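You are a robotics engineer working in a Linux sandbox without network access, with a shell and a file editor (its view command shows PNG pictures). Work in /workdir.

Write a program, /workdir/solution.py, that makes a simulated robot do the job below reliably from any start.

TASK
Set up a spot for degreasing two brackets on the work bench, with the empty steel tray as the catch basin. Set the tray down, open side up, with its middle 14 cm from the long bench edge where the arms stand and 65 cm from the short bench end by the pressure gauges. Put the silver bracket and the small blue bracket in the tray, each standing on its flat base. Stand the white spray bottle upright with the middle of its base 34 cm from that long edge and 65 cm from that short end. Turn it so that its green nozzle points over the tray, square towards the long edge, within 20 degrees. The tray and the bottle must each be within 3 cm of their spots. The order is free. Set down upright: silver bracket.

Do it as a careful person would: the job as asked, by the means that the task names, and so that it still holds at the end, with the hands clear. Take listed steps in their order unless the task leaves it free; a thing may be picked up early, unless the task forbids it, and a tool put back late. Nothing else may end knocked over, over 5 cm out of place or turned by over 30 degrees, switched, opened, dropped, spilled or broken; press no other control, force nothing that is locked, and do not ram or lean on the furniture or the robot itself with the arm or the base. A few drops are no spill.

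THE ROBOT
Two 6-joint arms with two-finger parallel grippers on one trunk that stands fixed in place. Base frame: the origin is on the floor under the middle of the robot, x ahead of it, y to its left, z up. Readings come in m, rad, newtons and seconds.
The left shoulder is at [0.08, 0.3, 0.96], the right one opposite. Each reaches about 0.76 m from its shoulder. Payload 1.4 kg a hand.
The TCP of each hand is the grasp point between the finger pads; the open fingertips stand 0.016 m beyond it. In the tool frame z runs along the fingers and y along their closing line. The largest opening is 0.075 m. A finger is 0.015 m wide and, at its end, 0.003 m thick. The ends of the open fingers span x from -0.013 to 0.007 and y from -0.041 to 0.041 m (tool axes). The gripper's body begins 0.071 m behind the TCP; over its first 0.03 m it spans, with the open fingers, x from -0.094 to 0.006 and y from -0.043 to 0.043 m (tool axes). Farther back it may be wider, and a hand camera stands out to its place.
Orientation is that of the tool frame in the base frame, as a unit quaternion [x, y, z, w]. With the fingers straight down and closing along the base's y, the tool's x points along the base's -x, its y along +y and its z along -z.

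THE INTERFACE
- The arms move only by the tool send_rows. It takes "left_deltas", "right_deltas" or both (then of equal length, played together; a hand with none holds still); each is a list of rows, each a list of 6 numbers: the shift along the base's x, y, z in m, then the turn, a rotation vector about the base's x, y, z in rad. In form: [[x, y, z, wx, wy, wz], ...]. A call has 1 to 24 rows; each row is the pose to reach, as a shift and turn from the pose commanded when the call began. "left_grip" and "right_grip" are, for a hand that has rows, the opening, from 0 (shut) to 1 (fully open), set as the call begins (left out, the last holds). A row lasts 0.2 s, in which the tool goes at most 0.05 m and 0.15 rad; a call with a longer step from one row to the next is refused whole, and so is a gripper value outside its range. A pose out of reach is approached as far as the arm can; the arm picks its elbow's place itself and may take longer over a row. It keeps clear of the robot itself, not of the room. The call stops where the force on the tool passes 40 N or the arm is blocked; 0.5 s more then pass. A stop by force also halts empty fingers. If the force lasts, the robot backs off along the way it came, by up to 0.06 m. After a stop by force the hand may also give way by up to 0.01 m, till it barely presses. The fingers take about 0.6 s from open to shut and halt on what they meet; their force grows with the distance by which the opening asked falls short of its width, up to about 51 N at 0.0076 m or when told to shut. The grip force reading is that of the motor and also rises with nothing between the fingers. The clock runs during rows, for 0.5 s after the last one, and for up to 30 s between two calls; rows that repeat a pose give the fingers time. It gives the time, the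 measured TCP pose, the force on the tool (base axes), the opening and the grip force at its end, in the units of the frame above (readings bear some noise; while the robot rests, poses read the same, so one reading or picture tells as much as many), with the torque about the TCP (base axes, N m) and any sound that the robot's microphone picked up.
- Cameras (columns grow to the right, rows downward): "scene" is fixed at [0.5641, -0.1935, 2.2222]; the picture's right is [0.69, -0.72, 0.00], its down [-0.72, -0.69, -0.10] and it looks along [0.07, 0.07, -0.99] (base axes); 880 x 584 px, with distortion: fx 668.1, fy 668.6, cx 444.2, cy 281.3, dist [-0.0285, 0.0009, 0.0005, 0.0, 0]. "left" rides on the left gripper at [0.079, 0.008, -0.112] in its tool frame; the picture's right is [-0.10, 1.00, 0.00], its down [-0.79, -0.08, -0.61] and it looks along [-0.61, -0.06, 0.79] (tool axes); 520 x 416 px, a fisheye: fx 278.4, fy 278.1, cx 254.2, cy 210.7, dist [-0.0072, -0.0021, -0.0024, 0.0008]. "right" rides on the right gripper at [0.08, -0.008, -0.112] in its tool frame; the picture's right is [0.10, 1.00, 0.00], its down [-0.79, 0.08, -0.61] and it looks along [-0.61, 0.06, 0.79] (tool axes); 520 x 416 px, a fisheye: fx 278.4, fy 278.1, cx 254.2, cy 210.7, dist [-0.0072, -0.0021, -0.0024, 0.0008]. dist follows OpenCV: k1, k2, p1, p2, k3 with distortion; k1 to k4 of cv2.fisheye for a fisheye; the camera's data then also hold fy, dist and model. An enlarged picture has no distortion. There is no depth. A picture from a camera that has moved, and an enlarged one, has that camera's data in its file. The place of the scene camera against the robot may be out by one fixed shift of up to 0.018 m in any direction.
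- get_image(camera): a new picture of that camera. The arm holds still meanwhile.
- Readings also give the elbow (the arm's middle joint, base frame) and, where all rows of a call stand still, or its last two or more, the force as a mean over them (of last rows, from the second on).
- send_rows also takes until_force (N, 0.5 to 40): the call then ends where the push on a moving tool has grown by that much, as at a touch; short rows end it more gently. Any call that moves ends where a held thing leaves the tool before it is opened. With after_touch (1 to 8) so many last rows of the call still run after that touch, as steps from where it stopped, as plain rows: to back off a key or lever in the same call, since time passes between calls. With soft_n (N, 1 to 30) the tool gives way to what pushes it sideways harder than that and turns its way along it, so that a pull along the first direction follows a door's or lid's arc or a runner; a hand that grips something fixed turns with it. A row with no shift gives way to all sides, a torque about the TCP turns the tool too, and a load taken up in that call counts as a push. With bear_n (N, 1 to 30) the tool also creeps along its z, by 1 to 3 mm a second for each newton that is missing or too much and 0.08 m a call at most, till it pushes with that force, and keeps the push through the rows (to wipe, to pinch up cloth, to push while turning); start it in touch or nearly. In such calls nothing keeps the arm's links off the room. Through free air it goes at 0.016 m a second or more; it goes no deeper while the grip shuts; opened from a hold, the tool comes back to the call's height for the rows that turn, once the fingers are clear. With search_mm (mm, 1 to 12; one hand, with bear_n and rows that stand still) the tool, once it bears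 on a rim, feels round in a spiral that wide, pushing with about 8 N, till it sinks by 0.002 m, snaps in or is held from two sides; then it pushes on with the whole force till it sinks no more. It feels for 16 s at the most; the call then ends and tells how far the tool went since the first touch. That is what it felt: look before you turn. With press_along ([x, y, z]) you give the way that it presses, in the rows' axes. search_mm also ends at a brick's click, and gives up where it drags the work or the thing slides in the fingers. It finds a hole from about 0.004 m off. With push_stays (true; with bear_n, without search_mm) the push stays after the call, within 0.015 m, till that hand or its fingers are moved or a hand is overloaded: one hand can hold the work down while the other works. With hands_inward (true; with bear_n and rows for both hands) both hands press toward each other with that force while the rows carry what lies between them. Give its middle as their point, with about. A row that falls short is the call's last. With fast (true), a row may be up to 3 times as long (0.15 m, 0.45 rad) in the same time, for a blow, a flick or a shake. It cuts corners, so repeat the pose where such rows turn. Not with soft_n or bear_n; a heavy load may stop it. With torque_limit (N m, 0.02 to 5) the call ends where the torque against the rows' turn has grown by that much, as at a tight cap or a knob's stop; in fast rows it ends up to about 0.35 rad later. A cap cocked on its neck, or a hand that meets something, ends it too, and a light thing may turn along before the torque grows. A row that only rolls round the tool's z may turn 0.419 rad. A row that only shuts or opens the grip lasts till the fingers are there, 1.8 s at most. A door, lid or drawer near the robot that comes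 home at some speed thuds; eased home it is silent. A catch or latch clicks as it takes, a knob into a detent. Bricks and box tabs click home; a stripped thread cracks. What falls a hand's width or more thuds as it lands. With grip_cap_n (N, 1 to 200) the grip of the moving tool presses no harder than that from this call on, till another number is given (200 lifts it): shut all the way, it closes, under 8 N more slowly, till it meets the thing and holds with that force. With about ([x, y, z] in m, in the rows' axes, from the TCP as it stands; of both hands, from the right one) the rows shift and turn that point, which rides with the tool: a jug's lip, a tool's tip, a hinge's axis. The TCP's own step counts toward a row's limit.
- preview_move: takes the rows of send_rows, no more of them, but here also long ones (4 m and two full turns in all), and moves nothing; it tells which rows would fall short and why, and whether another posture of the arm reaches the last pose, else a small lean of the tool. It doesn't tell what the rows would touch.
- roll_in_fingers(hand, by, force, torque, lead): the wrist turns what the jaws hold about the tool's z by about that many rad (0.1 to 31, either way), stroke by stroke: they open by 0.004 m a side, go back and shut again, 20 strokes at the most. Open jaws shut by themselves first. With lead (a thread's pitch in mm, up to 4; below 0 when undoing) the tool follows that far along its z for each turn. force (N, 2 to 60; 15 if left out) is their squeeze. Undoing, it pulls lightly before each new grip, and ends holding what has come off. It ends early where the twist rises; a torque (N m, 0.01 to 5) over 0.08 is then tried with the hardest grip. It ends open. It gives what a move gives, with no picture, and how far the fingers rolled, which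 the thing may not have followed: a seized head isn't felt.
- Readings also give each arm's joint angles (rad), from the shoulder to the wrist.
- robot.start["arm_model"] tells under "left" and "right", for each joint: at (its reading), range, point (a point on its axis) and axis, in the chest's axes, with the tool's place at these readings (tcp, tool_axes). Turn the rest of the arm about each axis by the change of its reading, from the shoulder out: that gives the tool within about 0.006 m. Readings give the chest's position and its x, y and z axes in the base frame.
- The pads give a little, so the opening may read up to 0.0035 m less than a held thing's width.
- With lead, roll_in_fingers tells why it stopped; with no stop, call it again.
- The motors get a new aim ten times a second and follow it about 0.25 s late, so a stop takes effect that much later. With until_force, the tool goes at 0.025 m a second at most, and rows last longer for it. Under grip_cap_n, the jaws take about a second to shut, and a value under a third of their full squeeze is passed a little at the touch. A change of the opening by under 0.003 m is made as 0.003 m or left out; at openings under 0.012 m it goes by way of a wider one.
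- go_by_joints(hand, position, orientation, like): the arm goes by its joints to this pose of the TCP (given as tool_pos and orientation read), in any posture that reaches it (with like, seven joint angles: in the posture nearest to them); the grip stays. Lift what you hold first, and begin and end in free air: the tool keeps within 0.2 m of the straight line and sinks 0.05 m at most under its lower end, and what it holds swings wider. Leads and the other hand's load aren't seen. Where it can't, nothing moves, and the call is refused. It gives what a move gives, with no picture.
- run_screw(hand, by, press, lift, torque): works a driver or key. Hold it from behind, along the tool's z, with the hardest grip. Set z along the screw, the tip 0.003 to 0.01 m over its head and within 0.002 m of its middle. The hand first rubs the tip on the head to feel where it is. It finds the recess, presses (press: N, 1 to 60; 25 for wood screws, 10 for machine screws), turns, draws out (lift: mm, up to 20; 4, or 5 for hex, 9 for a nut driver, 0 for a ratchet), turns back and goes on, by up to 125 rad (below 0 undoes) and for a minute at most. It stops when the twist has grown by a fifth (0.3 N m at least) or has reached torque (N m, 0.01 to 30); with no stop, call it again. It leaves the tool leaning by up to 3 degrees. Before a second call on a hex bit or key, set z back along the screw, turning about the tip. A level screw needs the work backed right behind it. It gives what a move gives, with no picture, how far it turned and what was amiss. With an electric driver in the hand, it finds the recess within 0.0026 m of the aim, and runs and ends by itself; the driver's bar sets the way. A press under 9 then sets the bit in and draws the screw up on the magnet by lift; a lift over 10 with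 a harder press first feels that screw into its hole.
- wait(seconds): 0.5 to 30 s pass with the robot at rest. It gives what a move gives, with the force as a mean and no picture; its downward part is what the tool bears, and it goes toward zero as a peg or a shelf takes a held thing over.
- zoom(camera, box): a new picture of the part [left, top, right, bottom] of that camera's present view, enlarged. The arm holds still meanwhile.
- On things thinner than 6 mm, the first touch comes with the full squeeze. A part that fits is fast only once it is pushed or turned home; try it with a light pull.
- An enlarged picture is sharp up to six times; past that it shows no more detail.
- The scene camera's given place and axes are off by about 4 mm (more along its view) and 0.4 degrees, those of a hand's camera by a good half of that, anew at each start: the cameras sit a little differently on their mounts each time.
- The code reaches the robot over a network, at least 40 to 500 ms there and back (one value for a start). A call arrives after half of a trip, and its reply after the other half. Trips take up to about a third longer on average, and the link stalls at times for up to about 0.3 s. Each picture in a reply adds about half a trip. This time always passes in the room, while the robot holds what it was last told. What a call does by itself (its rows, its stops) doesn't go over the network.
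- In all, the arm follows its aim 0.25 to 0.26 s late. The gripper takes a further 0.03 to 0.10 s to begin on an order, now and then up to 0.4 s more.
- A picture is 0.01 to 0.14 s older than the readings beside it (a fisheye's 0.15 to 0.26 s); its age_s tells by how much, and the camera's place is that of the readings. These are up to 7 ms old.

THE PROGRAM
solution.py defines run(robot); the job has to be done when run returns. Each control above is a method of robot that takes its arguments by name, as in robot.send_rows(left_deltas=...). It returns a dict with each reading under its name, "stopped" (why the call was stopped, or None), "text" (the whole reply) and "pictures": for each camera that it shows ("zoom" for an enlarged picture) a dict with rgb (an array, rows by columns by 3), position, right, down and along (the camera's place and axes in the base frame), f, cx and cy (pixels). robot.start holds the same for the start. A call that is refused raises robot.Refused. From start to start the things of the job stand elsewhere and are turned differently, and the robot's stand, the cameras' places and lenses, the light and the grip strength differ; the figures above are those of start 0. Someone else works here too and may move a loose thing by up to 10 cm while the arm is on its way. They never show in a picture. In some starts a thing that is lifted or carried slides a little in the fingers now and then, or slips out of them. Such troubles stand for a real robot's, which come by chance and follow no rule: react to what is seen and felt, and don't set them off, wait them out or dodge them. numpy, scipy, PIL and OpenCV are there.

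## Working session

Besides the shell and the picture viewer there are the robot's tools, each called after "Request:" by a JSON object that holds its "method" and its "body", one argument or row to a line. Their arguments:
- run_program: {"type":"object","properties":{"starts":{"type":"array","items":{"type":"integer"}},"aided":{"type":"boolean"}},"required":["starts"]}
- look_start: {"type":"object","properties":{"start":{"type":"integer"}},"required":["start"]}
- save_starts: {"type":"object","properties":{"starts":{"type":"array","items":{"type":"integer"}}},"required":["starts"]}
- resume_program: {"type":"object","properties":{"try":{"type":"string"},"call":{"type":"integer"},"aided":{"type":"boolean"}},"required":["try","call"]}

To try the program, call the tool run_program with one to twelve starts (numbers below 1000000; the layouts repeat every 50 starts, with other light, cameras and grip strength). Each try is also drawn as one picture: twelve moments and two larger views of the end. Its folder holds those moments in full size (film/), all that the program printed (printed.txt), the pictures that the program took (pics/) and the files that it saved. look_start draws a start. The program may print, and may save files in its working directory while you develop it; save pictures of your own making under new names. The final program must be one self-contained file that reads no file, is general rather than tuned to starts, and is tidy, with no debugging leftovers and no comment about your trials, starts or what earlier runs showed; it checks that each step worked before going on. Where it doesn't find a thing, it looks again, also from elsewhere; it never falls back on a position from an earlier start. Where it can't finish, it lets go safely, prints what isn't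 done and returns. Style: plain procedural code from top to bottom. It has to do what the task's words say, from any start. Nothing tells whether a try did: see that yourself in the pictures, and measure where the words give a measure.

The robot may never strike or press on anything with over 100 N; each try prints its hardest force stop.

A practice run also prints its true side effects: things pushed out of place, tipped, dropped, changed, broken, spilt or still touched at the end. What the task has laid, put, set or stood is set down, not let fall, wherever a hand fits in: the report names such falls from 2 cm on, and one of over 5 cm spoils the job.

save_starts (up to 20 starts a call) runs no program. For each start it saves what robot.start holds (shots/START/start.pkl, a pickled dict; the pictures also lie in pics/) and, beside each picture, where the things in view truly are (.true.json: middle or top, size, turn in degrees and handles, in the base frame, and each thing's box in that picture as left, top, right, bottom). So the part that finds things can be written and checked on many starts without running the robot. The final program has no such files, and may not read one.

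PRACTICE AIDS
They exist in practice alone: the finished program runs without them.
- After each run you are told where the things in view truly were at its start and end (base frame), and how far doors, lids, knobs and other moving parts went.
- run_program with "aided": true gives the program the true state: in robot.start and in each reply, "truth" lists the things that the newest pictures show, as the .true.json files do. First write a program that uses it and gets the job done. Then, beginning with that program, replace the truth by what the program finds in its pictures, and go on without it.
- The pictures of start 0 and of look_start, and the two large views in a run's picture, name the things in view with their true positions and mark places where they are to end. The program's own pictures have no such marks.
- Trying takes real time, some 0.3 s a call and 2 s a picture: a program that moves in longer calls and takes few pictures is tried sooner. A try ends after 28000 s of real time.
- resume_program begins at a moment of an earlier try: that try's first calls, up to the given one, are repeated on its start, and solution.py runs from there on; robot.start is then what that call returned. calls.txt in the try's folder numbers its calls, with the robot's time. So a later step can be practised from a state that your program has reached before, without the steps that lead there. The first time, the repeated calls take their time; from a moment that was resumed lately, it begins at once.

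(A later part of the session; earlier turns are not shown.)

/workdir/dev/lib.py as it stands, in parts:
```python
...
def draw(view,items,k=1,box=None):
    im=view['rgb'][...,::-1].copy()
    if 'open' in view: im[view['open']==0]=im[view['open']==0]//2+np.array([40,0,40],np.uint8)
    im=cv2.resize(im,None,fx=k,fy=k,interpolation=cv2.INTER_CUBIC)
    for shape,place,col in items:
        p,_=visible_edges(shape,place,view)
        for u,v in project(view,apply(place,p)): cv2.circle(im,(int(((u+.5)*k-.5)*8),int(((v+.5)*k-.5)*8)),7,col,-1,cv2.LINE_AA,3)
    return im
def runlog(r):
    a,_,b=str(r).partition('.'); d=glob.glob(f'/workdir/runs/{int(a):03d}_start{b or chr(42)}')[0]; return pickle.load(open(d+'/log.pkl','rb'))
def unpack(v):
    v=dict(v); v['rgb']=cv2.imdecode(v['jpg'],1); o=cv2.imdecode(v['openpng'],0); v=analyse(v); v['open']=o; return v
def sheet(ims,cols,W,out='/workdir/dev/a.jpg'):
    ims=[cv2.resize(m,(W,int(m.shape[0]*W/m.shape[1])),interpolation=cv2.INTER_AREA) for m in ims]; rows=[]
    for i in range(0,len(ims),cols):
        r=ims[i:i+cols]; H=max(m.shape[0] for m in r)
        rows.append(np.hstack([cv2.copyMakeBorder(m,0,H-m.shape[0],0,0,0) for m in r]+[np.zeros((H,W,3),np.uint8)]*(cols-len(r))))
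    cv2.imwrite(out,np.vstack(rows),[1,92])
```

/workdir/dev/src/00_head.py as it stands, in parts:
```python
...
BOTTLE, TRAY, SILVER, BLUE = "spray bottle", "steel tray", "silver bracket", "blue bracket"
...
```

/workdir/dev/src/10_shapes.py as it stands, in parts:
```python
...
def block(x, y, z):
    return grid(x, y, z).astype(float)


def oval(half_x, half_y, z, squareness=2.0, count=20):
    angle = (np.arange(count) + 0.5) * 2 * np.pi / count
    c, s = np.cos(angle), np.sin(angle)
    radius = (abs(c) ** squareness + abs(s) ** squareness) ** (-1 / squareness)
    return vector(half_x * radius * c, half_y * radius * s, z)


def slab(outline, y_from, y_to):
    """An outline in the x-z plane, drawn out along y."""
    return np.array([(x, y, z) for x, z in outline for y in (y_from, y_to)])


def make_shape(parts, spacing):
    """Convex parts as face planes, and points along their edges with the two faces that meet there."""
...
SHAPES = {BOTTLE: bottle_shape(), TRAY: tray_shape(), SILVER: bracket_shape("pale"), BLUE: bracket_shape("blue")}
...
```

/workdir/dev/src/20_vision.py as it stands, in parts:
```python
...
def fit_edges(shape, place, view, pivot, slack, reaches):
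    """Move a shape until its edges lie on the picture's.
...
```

```bash
cd /workdir/dev; cat build.py hooks.py lib.py show.py ed.py
```

```text
import glob,sys
s='\n\n\n'.join(open(f).read().strip('\n') for f in sorted(glob.glob('/workdir/dev/src/*.py')))+'\n'
if 'dev' in sys.argv: s+=open('/workdir/dev/hooks.py').read()
if 'quiet' in sys.argv: s=s.replace('_VERBOSE = True','_VERBOSE = False')
compile(s,'s','exec'); open('/workdir/solution.py','w').write(s); print(s.count('\n'),'lines')


# ======================= DEV HOOKS =======================
import pickle as _pk, time as _tm, traceback as _tb
np.set_printoptions(precision=3, suppress=True, linewidth=200)
_TN = {BOTTLE: 'spray bottle', TRAY: 'steel parts tray', SILVER: 'plain bracket', BLUE: 'small blue bracket'}
_L = {'calls': [], 'fits': [], 'n': 0, 'truth': {}, 'surveys': []}
def _true(n):
    t = _L['truth'].get(_TN[n])
    if t is None: return None
    c = t['centre']; a = np.radians(t.get('yaw', 0))
    if n == BOTTLE: return standing(c[0]+.003*np.cos(a), c[1]+.003*np.sin(a), a+np.pi, c[2]-1.035)
    return standing(c[0], c[1], a, c[2]-.9-SHAPES[n]['height']/2)
def _err(n, p):
    t = _true(n)
    if t is None: return ''
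    return f"err {((p-t)[:3,3]*1000).round().astype(int)} {np.degrees(wrap(yaw_of(p)-yaw_of(t),SHAPES[n]['period'])):.0f}deg"
class _Proxy:
    def __init__(s, r):
        s._r = r; s.start = r.start; s.Refused = r.Refused
        for t in r.start.get('truth') or []: _L['truth'][t['name']] = t
    def __getattr__(s, k):
        f = getattr(s._r, k)
        def g(**kw):
            r = f(**kw); _L['n'] += 1
            for t in r.get('truth') or []:
                o = _L['truth'].get(t['name'])
                if o and 'centre' in t and 'tilt' in t and (np.linalg.norm(np.subtract(o['centre'], t['centre'])) > .002 or o['tilt'] != t['tilt'] or abs(o['yaw'] - t['yaw']) > 1):
                    print(f"        TRUE #{_L['n']} {t['name']} {t['centre']} yaw{t['yaw']} tilt{t['tilt']} foot{t['foot_top_z'][0]} moved {(np.subtract(t['centre'], o['centre'])*1000).round()} {t['yaw']-o['yaw']}")
                _L['truth'][t['name']] = t
            _L['calls'].append((k, kw, {a: b for a, b in r.items() if a != 'pictures'}))
            if k == 'send_rows':
                h = 'left' if 'left_deltas' in kw else 'right'; d = np.array(kw[h+'_deltas'])
                oor = [a for a in r if 'reach' in a]
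                if _VERBOSE or r['stopped'] or oor:
                    print(f"      #{_L['n']} t{r['time_s']} {h[0]} n{len(d)} d{d[-1,:3]*1000} -> {np.array(r[h+'_tool_pos'])*1000} F{r[h+'_contact_force']} w{r[h+'_gripper_width']} gf{r[h+'_gripper_force']}", r['stopped'] or '', oor or '', [l for l in r['text'].split('\n') if 'sound' in l or 'hear' in l] or '')
            return r
        return g
_VERBOSE = True
_PEEK = True
def _pack(view):
    v = {k: view[k] for k in ('position','right','down','along','f','cx','cy','fy','dist','model') if k in view}
    v['jpg'] = cv2.imencode('.png', view['rgb'])[1]; v['openpng'] = cv2.imencode('.png', view['open'])[1]
    return v
_search_near = search_near
def search_near(name, view, guess, *a, **k):
    t0 = _tm.process_time(); r = _search_near(name, view, guess, *a, **k); p, q = r[:2]
    kind = 'hand' if view.get('model') == 'fisheye' else 'zoom'
    _L['fits'].append(dict(n=_L['n'], kind=kind, name=name, view=_pack(view), guess=guess, args=a, kw=k, place=p, q=q, true=_true(name), truth=dict(_L['truth'])))
    print(f"    fit{len(_L['fits'])-1} #{_L['n']} {kind} {name[:6]} q{q:.2f} at {p[:3,3]} d{((p-guess)[:3,3]*1000).round().astype(int)} tilt{np.degrees(p[:2,2]).round(1)} {_err(name,p)} {_tm.process_time()-t0:.1f}s")
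    return r
_plan_next = plan_next
def plan_next(world, undone, *a):
    t0 = _tm.process_time(); p = _plan_next(world, undone, *a)
    _L['surveys'].append({k: v for k, v in world.items() if k != 'robot' and k != 'reading'} | {'places': dict(world['places']), 'moves': dict(world['moves']), 'undone': undone})
    if p is None: print('PLAN none', undone)
    else:
        G = p['grasp']
        print(f"PLAN #{_L['n']} {p['name']} {p['hand']} {'FIN' if p['final'] else 'rel'} c{p['cost']:.1f} pitch{-np.degrees(np.arctan2(G[2,0],-G[2,2])):.0f} g{GRASPS[p['name']]['costs'][p['index']]:.1f} to {p['target'][:2,3]} {np.degrees(yaw_of(p['target'])):.0f} h{(p['path'][:,2,3].max()-.9)*1000:.0f} {_tm.process_time()-t0:.1f}s")
    return p
def _trace(fn):
    f = globals()[fn]
    def g(*a, **k):
        if _VERBOSE: print('  ', fn, f"#{_L['n']}")
        if fn in ('lower', 'let_go') and _PEEK and _L['truth']: a[0]['robot'].get_image(camera=a[1] if fn == 'lower' else a[1]['hand'])
        return f(*a, **k)
    globals()[fn] = g
for _f in ('pick_up', 'carry', 'lower', 'let_go', 'survey'): _trace(_f)
_run = run
def run(robot):
    try: _run(_Proxy(robot))
    except Exception: print(_tb.format_exc())
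    finally: _pk.dump(_L, open('log.pkl', 'wb'))
import glob
exec(''.join(open(f).read() for f in sorted(glob.glob('/workdir/dev/src/*.py'))))
import pickle, json, time, sys
np.set_printoptions(precision=3,suppress=True,linewidth=220)
TN={BOTTLE:'spray bottle',TRAY:'steel parts tray',SILVER:'plain bracket',BLUE:'small blue bracket'}
def load(i):
    s=pickle.load(open(f'/workdir/shots/{i}/start.pkl','rb')); T={}
    for c in ['left','right','scene']:
        for t in json.load(open(f'/workdir/shots/{i}/pics/000_{c}.true.json'))['things']: T[t['name']]=t
    return s,T
def true_pose(T,n):
    t=T[TN[n]]; c=t['centre']; a=np.radians(t['yaw'])
    if n==BOTTLE: return standing(c[0]+.003*np.cos(a),c[1]+.003*np.sin(a),a+np.pi,c[2]-1.035)
    return standing(c[0],c[1],a,c[2]-.9-SHAPES[n]['height']/2)
def draw(view,items,k=1,box=None):
    im=view['rgb'][...,::-1].copy()
    if 'open' in view: im[view['open']==0]=im[view['open']==0]//2+np.array([40,0,40],np.uint8)
    im=cv2.resize(im,None,fx=k,fy=k,interpolation=cv2.INTER_CUBIC)
    for shape,place,col in items:
        p,_=visible_edges(shape,place,view)
        for u,v in project(view,apply(place,p)): cv2.circle(im,(int(((u+.5)*k-.5)*8),int(((v+.5)*k-.5)*8)),7,col,-1,cv2.LINE_AA,3)
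    return im
def runlog(r):
    a,_,b=str(r).partition('.'); d=glob.glob(f'/workdir/runs/{int(a):03d}_start{b or chr(42)}')[0]; return pickle.load(open(d+'/log.pkl','rb'))
def unpack(v):
    v=dict(v); v['rgb']=cv2.imdecode(v['jpg'],1); o=cv2.imdecode(v['openpng'],0); v=analyse(v); v['open']=o; return v
def sheet(ims,cols,W,out='/workdir/dev/a.jpg'):
    ims=[cv2.resize(m,(W,int(m.shape[0]*W/m.shape[1])),interpolation=cv2.INTER_AREA) for m in ims]; rows=[]
    for i in range(0,len(ims),cols):
        r=ims[i:i+cols]; H=max(m.shape[0] for m in r)
        rows.append(np.hstack([cv2.copyMakeBorder(m,0,H-m.shape[0],0,0,0) for m in r]+[np.zeros((H,W,3),np.uint8)]*(cols-len(r))))
    cv2.imwrite(out,np.vstack(rows),[1,92])
from lib import *
cols=int(sys.argv[1]); W=int(sys.argv[2]); ims=[]; logs={}
for a in sys.argv[3:]:
    r,ks=a.split(':'); L=logs.setdefault(r,runlog(r))
    for k in ks.split(','):
        f=L['fits'][int(k)]; v=unpack(f['view']); im=draw(v,[(SHAPES[f['name']],f['place'],(0,0,255))],2 if W>560 else 1)
        if f['kind']=='hand': im=im[::-1,::-1].copy()
        cv2.putText(im,f"{r}:{k} {f['name'][:6]} q{f['q']:.2f}",(5,22),0,.7,(255,255,0),2); ims.append(im)
sheet(ims,cols,W)
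import re
def sub(f,a,b):
    f='/workdir/dev/'+(f if '.' in f else __import__('glob').glob('/workdir/dev/src/'+f+'*')[0][13:]); s=open(f).read(); assert s.count(a)==1,(f,a,s.count(a)); open(f,'w').write(s.replace(a,b))
def fn(f,name,new):
    f=__import__('glob').glob('/workdir/dev/src/'+f+'*')[0]; s=open(f).read()
    m=re.search(r'^def '+name+r'\(.*?(?=^\S|\Z)',s,re.S|re.M) if False else None
    i=s.index('def '+name+'('); m=re.search(r'\n\n\n(?=\S)|\n*\Z',s[i:]); j=i+m.start()
    open(f,'w').write(s[:i]+new.strip('\n')+s[j:] if new.strip() else s[:i]+s[j:].lstrip('\n'))
```

```bash
cd /workdir/dev; ls ../runs; tail -c 1500 ../solution.py; echo; cat ../runs/008*/printed.txt | cut -c1-200 | tail -40; python - <<'E'
from lib import *
for r in ['6','7.0','7.1','7.5','7.20']:
    L=runlog(r); print(r,[(i,f['name'][:3],round(f['q'],2)) for i,f in enumerate(L['fits']) if f['kind']=='hand'])
E
```

```text
002_start1
004_start0
005_start0
006_start3
007_start0
007_start1
007_start20
007_start5
008_start20
      let_go(world, plan)
        if trouble:
            print(f"The {plan['name']} wasn't set down as planned: {trouble}.")
            failures.append(plan)
        else:
            world["moves"][plan["name"]] += 1
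    print("Not done: " + ", ".join(undone) + "." if undone else "The job is done.")


MOST_CYCLES = 12

def run(robot):
    np.set_printoptions(precision=1, suppress=True)
    world = {"robot": robot, "reading": robot.start}
    h = "right"; P0 = tool_pose(world, h); cmd = P0.copy(); side = P0[:3, 1] * np.sign(np.cross(P0[:3, 1], P0[:3, 2])[2])
    def go(dz, dp, n=4, dxy=(0, 0)):
        nonlocal cmd
        d = np.r_[dxy, dz, side * np.radians(dp)]
        s = send(world, h, np.outer(np.linspace(1 / n, 1, n), d)); P = tool_pose(world, h)
        cmd[:3, 3] += d[:3]; cmd[:3, :3] = Rotation.from_rotvec(d[3:]).as_matrix() @ cmd[:3, :3]
        t = [t for t in world["reading"]["truth"] if t["name"] == "spray bottle"]
        print(dz, dp, "lag", (cmd - P)[:3, 3] * 1000, np.degrees(turn_between(P, cmd)), "rise", round((P - P0)[2, 3] * 1000), "pitch", round(np.degrees(np.arccos(-P[2, 2])), 1), world["reading"]["right_contact_force"], t and (t[0]["foot_top_z"][0], t[0]["tilt"]), s and s[:60])
        if s: cmd = P.copy()
    go(0.04, 6); go(0.03, 4); go(0.015, 0); go(0.015, 0); go(0, 0, 10); go(0, 2); go(0, 0, 8, (0.1, -0.06)); go(0.01, 0); go(0, 0, 8, (0.1, -0.06)); go(0.015, 0); go(0, 0, 8, (0.06, -0.06)); go(0.015, 0); go(0.015, 0); go(0, 2); go(0, 2); go(0, 2)

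0.04 6 lag [-2.7  0.9 37.6] [ 2.9 -6.3  0.9] rise 2 pitch 94.5 [-2.2, -0.7, -4.6] (0.899, 3) None
0.03 4 lag [-3.2 -1.7 64.6] [  3.7 -12.    0.1] rise 5 pitch 94.2 [0.1, -1.6, -7.9] (0.9, 7) None
0.015 0 lag [-6.5 -2.3 66.9] [  3.6 -12.    0.2] rise 18 pitch 94.2 [0.0, -0.7, -11.6] (0.912, 7) None
0.015 0 lag [-8.7 -2.8 69.2] [  3.7 -12.3   0.2] rise 31 pitch 94.0 [0.5, -0.6, -11.1] (0.924, 7) None
0 0 lag [-8.7 -2.8 68.8] [  3.7 -12.3   0.2] rise 31 pitch 94.0 [0.9, -0.9, -11.5] (0.925, 7) None
0 2 lag [-7.8 -1.9 96.8] [  6.3 -19.3   0.1] rise 3 pitch 89.3 [-0.4, -0.3, -0.3] (0.896, 12) stopped in row 4 (right hand): the arm was blocked; the comm
0 0 lag [ 3.5 -3.7  3.1] [-2.3 -1.  -0.2] rise 0 pitch 90.3 [-9.0, 1.0, -6.1] (0.896, 14) None
0.01 0 lag [ 1.9 -2.8 12.6] [-1.9 -1.8  0.1] rise 1 pitch 89.5 [-4.1, 0.7, -9.3] (0.896, 15) None
0 0 lag [-2.4 -2.9 13.7] [-2.9 -1.6  0.3] rise 0 pitch 90.4 [-8.3, 1.7, -9.0] (0.896, 15) None
0.015 0 lag [-4.3 -2.  18. ] [-2.9 -2.3  0.4] rise 10 pitch 89.9 [-1.3, 0.6, -7.7] (0.906, 16) None
0 0 lag [-8.7  0.6 20.4] [-3.2 -1.1  0.9] rise 8 pitch 90.9 [-6.4, 3.0, -9.1] (0.905, 15) None
0.015 0 lag [-10.1   0.9  19.3] [-3.2 -1.   0.8] rise 24 pitch 90.9 [-10.3, 2.7, -11.6] (0.921, 15) None
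0.015 0 lag [-10.7   1.   21.1] [-3.2 -1.2  0.8] rise 37 pitch 90.9 [-9.0, 3.5, -11.0] (0.934, 15) None
0 2 lag [-13.3   1.2  21. ] [-3.2 -1.7  0.7] rise 37 pitch 92.5 [6.1, -0.4, -4.6] (0.935, 16) None
0 2 lag [-13.9   0.8  24.1] [-3.3 -2.2  0.3] rise 34 pitch 94.2 [1.8, -0.3, -7.1] (0.932, 16) None
0 2 lag [-13.6   0.1  23.5] [-3.1 -2.2 -0. ] rise 35 pitch 96.1 [4.0, -0.2, -5.3] (0.931, 16) None
6 [(4, 'spr', 0.49), (5, 'spr', 0.54), (6, 'spr', 0.55), (13, 'ste', 0.63), (14, 'ste', 0.63), (21, 'blu', 0.87), (22, 'blu', 0.79), (23, 'ste', 0.54), (31, 'sil', 0.75), (32, 'sil', 0.71), (33, 'ste', 0.35)]
7.0 [(4, 'spr', 0.38), (9, 'spr', 0.33), (14, 'spr', 0.46), (15, 'spr', 0.53), (16, 'spr', 0.6), (21, 'spr', 0.32), (26, 'spr', 0.37), (31, 'spr', 0.45), (36, 'spr', 0.48), (37, 'spr', 0.56), (42, 'spr', 0.43), (47, 'spr', 0.45), (52, 'spr', 0.36), (57, 'spr', 0.37), (62, 'spr', 0.34)]
7.1 [(4, 'spr', 0.35), (9, 'spr', 0.35), (15, 'spr', 0.4), (20, 'spr', 0.35), (25, 'spr', 0.38), (30, 'spr', 0.4), (35, 'spr', 0.43), (40, 'spr', 0.38), (45, 'spr', 0.39), (50, 'spr', 0.35), (55, 'spr', 0.36), (60, 'spr', 0.4)]
7.5 [(4, 'spr', 0.55), (5, 'spr', 0.56), (6, 'spr', 0.59), (11, 'sil', 0.64), (12, 'sil', 0.58), (17, 'ste', 0.65), (18, 'ste', 0.66), (23, 'ste', 0.69), (24, 'ste', 0.65), (29, 'sil', 0.79), (30, 'sil', 0.84), (31, 'ste', 0.64), (36, 'blu', 0.59), (41, 'blu', 0.56), (42, 'blu', 0.52), (47, 'blu', 0.63), (48, 'blu', 0.74), (53, 'blu', 0.55), (54, 'blu', 0.48), (59, 'blu', 0.56), (60, 'blu', 0.6), (65, 'blu', 0.51), (66, 'blu', 0.63), (71, 'blu', 0.63), (72, 'blu', 0.68)]
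7.20 [(4, 'spr', 0.52), (5, 'spr', 0.54), (6, 'spr', 0.48), (11, 'spr', 0.5), (12, 'spr', 0.55), (13, 'spr', 0.57), (18, 'blu', 0.89), (19, 'blu', 0.87), (24, 'ste', 0.64), (29, 'ste', 0.64), (30, 'ste', 0.57), (35, 'ste', 0.66), (36, 'ste', 0.45), (41, 'ste', 0.64), (42, 'ste', 0.6), (47, 'ste', 0.57), (52, 'ste', 0.56), (53, 'ste', 0.59), (58, 'ste', 0.63), (63, 'ste', 0.66), (64, 'ste', 0.64), (69, 'ste', 0.65), (70, 'ste', 0.27)]
```

```bash
cd /workdir/dev; ls ../runs/008*/ ../runs/008*/film ../runs/008*/pics | head -40; tail -20 ../runs/008*/calls.txt | cut -c1-250; python - <<'E'
from lib import *
L=runlog('7.20')
seen=set()
for k,kw,r in L['calls']:
    if r.get('stopped') and r['stopped'][:50] not in seen:
        seen.add(r['stopped'][:50]); print(r['text'][:900]); print('--')
E
```

```text
../runs/008_start20/:
calls.txt
film
film.png
printed.txt
solution.py

../runs/008_start20/film:
00_0s.png
01_5s.png
02_10s.png
03_16s.png
04_22s.png
05_29s.png
06_29s.png
07_36s.png
08_42s.png
09_48s.png
10_54s.png
11_56s.png
15 22.6 s get_image
16 24.0 s send_rows
17 25.5 s send_rows
18 27.4 s send_rows
19 28.8 s send_rows
20 30.3 s send_rows
21 31.8 s send_rows
22 33.3 s send_rows
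23 36.0 s send_rows
24 38.1 s send_rows
25 40.4 s send_rows
26 41.9 s send_rows
27 44.2 s send_rows
28 45.7 s send_rows
29 48.0 s send_rows
30 49.5 s send_rows
31 51.0 s send_rows
32 52.5 s send_rows
33 54.0 s send_rows
34 55.5 s send_rows
time_s: 36.5
left_tool_pos: [0.2459, 0.4159, 1.1004]
left_orientation: [-0.253, 0.889, 0.106, 0.366]
left_contact_force: [0.7, -0.1, 0.3]
left_ft_torque: [-0.01, -0.01, -0.04]
left_gripper_width: 0.075
left_gripper_force: 0.0
left_joint angles: [-0.555, -0.632, 0.0, 1.906, 1.086, 1.574, -0.002]
left_elbow: [-0.055, 0.228, 1.173]
right_tool_pos: [0.4918, -0.1801, 1.1092]
right_orientation: [-0.2, 0.664, 0.198, 0.693]
right_contact_force: [-0.7, -1.2, -0.2]
right_ft_torque: [-0.03, 0.04, 0.07]
right_gripper_width: 0.0325
right_gripper_force: 57.9
right_joint angles: [0.101, -0.162, 0.0, 2.279, -0.59, 1.101, 0.003]
right_elbow: [0.0379, -0.3017, 1.221]
right joints allow a turn about the tool's z of: [1.92, -1.92]
chest position: [-0.0001, -0.0001, 0.9601]
chest axes: [[1.0, 0.0, 0.0], [0.0, 1.0, 0.0], [0.0, 0.0, 1.0]]
stops so far: 1
stopped in row 7 (right hand): the arm was blocked; the 
--
time_s: 76.6
left_tool_pos: [0.2459, 0.4159, 1.1004]
left_orientation: [-0.253, 0.889, 0.106, 0.366]
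left_contact_force: [0.9, -0.2, 0.0]
left_ft_torque: [-0.02, 0.02, 0.01]
left_gripper_width: 0.075
left_gripper_force: 0.0
left_joint angles: [-0.555, -0.632, 0.0, 1.906, 1.086, 1.573, -0.003]
left_elbow: [-0.055, 0.228, 1.173]
right_tool_pos: [0.6616, -0.291, 1.117]
right_orientation: [0.016, 0.644, -0.01, 0.765]
right_contact_force: [-1.1, -0.9, -0.9]
right_ft_torque: [-0.01, 0.17, 0.05]
right_gripper_width: 0.0326
right_gripper_force: 58.0
right_joint angles: [0.035, 0.389, 0.0, 1.765, -0.752, 1.644, -0.002]
right_elbow: [0.1799, -0.2961, 1.204]
right joints allow a turn about the tool's z of: [1.92, -1.92]
chest position: [-0.0001, -0.0001, 0.9601]
chest axes: [[1.0, 0.0, 0.0], [0.0, 1.0, 0.0], [0.0, 0.0, 1.0]]
stops so far: 2
stopped in row 3 (right hand): the arm was blocked; the co
--ls: cannot access '../runs/008*/pics': No such file or directory
```

```bash
cd /workdir/dev; python show.py 3 520 7.0:4,15,16 7.1:4 7.5:4,5,6 6:4,6
```

```text
(no output)
```

View /workdir/dev/a.jpg

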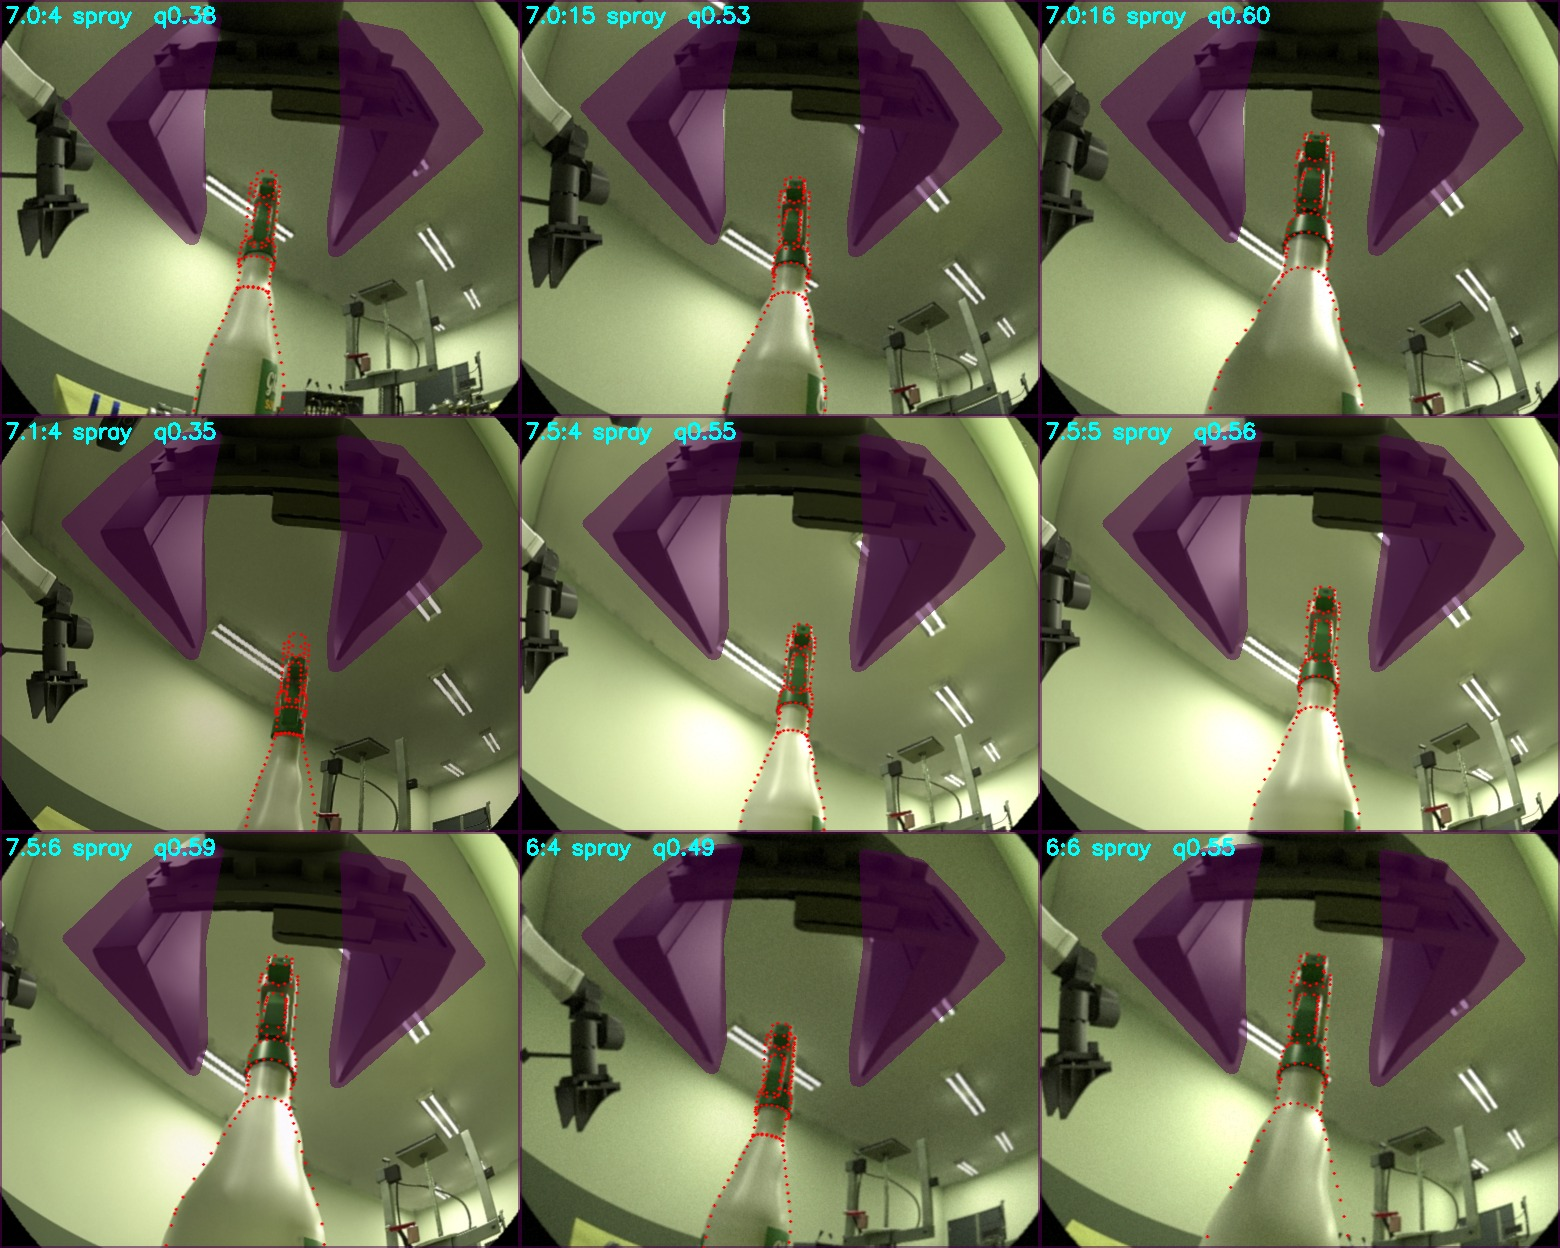

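```bash
cd /workdir/dev; python - <<'E'
from lib import *
ims=[]
for r,k in [('7.5',6),('7.0',16),('7.20',13)]:
    f=runlog(r)['fits'][k]; v=unpack(f['view']); v['open'][:]=1
    a=draw(v,[],4)[::-1,::-1]; b=draw(v,[(SHAPES[BOTTLE],f['place'],(0,0,255))],4)[::-1,::-1]
    ims.append(np.clip(b[450:,700:1450].astype(int)*1.3,0,255).astype(np.uint8))
sheet(ims,3,600)
L=runlog('7.20')
for k,kw,r in L['calls']:
    if r.get('stopped'): print(r['stopped']); break
for k,kw,r in L['calls']:
    x=[(a,r[a]) for a in r if 'reach' in a]
    if x: print(x); break
E
```

```text
stopped in row 7 (right hand): the arm was blocked; the commanded pose is now the measured one
[('right hand out of reach, approached as far as the arm can', "row 1 (row 1: the arm can't take that pose from this posture; short by 0.0 m and 0.052 rad)")]
```

View /workdir/dev/a.jpg

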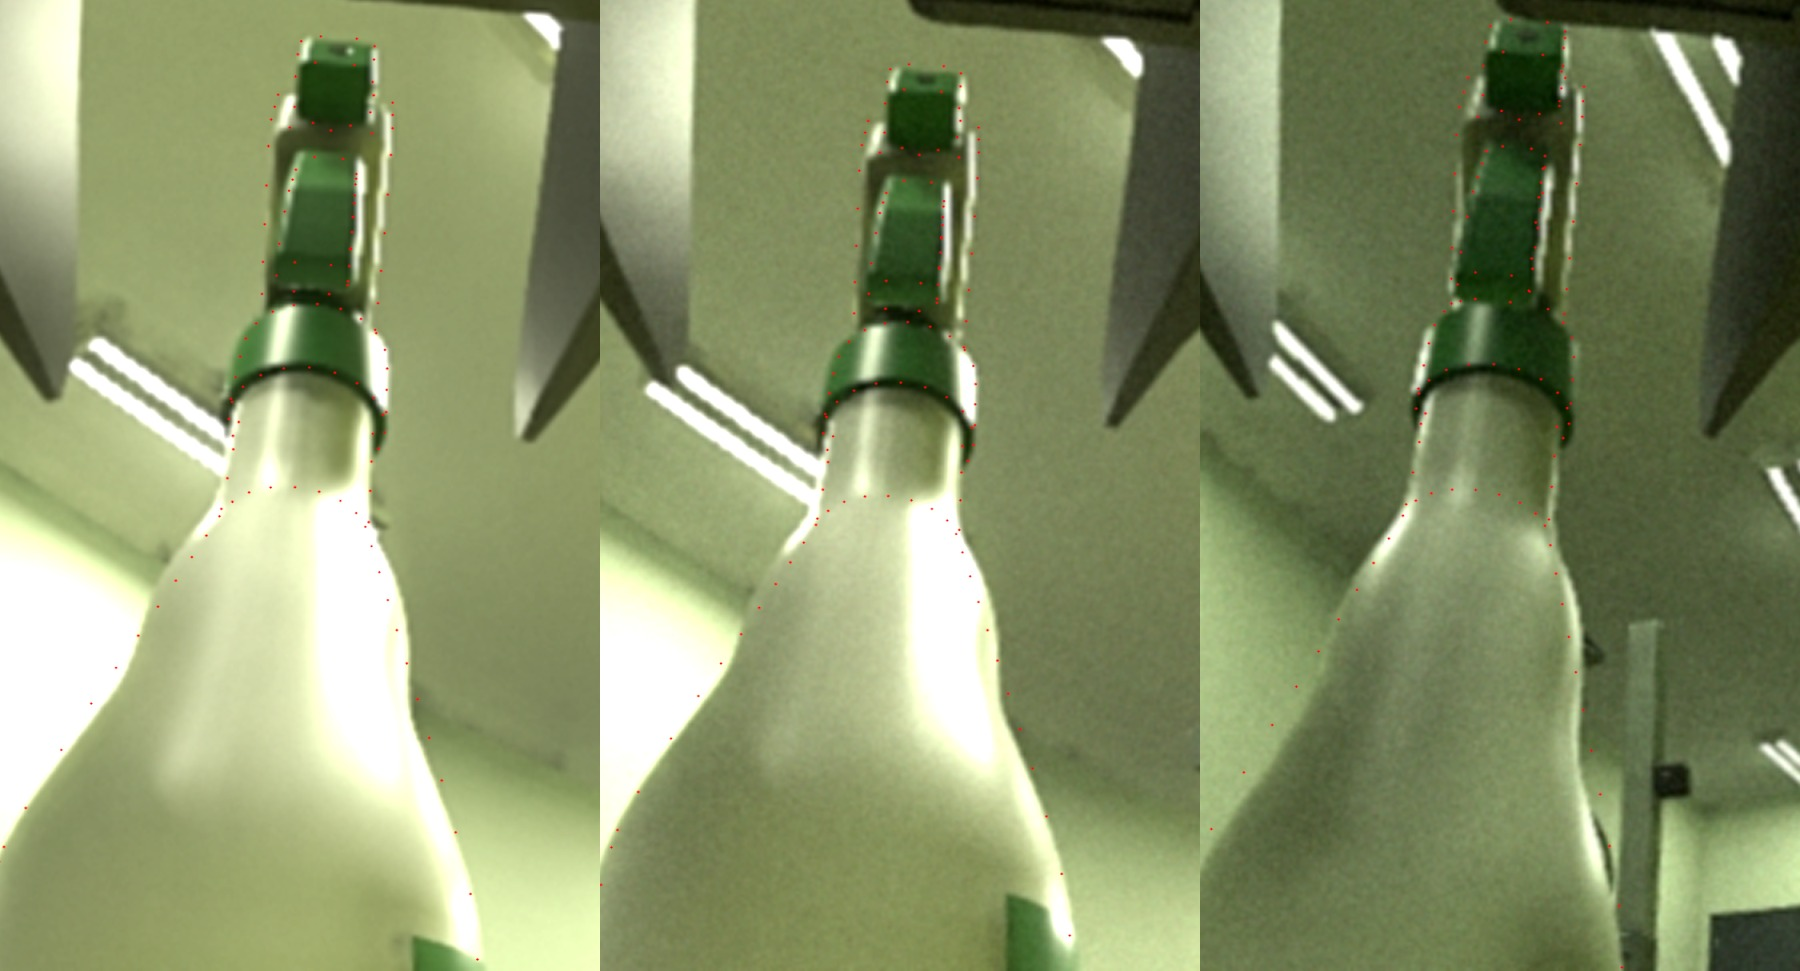

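```bash
cd /workdir/dev; cat > t_bot.py <<'E'
from lib import *
from multiprocessing import Pool
data=[]
for r,ks in [('7.5',(4,5,6)),('7.0',(15,16,37)),('7.20',(5,6,12,13)),('6',(4,5,6))]:
    L=runlog(r)
    for k in ks: f=L['fits'][k]; data.append([unpack(f['view']),f['place'],f['args'][2]])
P=dict(y1=.028,y2=.024,y3=.0215,y4=.019,y5=.0135,z5=.18,x1=.047,x2=.037,x3=.029,x4=.022,c0=.208,c1=.228,hy=.013,ny=.008,n0=.253,n1=.269,nx=.059,nx0=.045,ty=.006,tz=.202,tx=.044,hz=.25,hb=.238,tm=.218,tmx=.047)
def mk(P):
    globals().update(P)
    rings=[oval(.049,.026,0,2.6),oval(.0525,.029,.006,2.6),oval(.0525,.029,.1,2.6),oval(x1,y1,.12,2.4),oval(x2,y2,.138,2.2),oval(x3,y3,.154,2.1),oval(x4,y4,.168),oval(y5,y5,z5),oval(y5,y5,c0)]
    parts=[np.vstack(rings[:5]),np.vstack(rings[4:8]),np.vstack(rings[7:])]
    parts=[np.vstack(rings[:4])]+[np.vstack(rings[i:i+2]) for i in range(3,8)]
    collar=np.vstack([oval(.0163,.0163,z) for z in (c0,c1)])
    head=slab([(nx0,.27),(-.027,.267),(-.034,.259),(-.04,hb),(.012,.24),(nx0,hz)],-hy,hy)
    nozzle=block((nx0,nx),(-ny,ny),(n0,n1))
    trig=slab([(.031,.247),(.04,.247),(tmx,tm),(tx,tz),(tx-.006,tz)],-ty,ty)
    s=make_shape(parts+[collar,head,nozzle,trig],.004)
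    keep=~((abs(s['tangents'][:,2])<1e-6)&(s['points'][:,2]>.01)&(s['points'][:,2]<.19))
    for k in ('points','tangents','faces'): s[k]=s[k][keep]
    return s
sl=np.array([.02,.02,.015,.06,.06,.1])
def score(P,upd=False):
    s=mk(P); t=[]
    for d in data:
        p,st,_=fit_edges(s,d[1],d[0],d[2],sl,(4,3,2,2) if upd else (3,2)); t.append(st)
        if upd: d[1]=p
    return np.mean(t)
if __name__=='__main__':
  for it in range(5):
    best=score(P,True); best=score(P); print(it,best,flush=True)
    step=[.002,.0015,.001,.001,.0005][it]
    for k in P:
        for sg in (1,-1):
            Q=dict(P); Q[k]=round(Q[k]+sg*step,4); sc=score(Q)
            if sc>best+.0005: best,P=sc,Q; break
  print(P,best); s=mk(P); score(P,True)
  ims=[np.clip(draw(d[0],[(s,d[1],(0,0,255))],4)[::-1,::-1][450:,700:1450].astype(int)*1.3,0,255).astype(np.uint8) for d in [data[i] for i in (0,2,4,9)]]
  sheet(ims,4,480)
E
time python t_bot.py
```

```text
0 0.6680487722327547
1 0.731644996554617
2 0.7380376194305208
3 0.7418019345300292
4 0.7443652623077668
{'y1': 0.026, 'y2': 0.0215, 'y3': 0.0205, 'y4': 0.019, 'y5': 0.0145, 'z5': 0.1815, 'x1': 0.045, 'x2': 0.035, 'x3': 0.029, 'x4': 0.022, 'c0': 0.208, 'c1': 0.228, 'hy': 0.0095, 'ny': 0.0065, 'n0': 0.2545, 'n1': 0.2675, 'nx': 0.059, 'nx0': 0.045, 'ty': 0.006, 'tz': 0.204, 'tx': 0.044, 'hz': 0.252, 'hb': 0.238, 'tm': 0.218, 'tmx': 0.046} 0.747093308841915
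real	1m19.168s
user	1m17.743s
sys	0m1.480s
```

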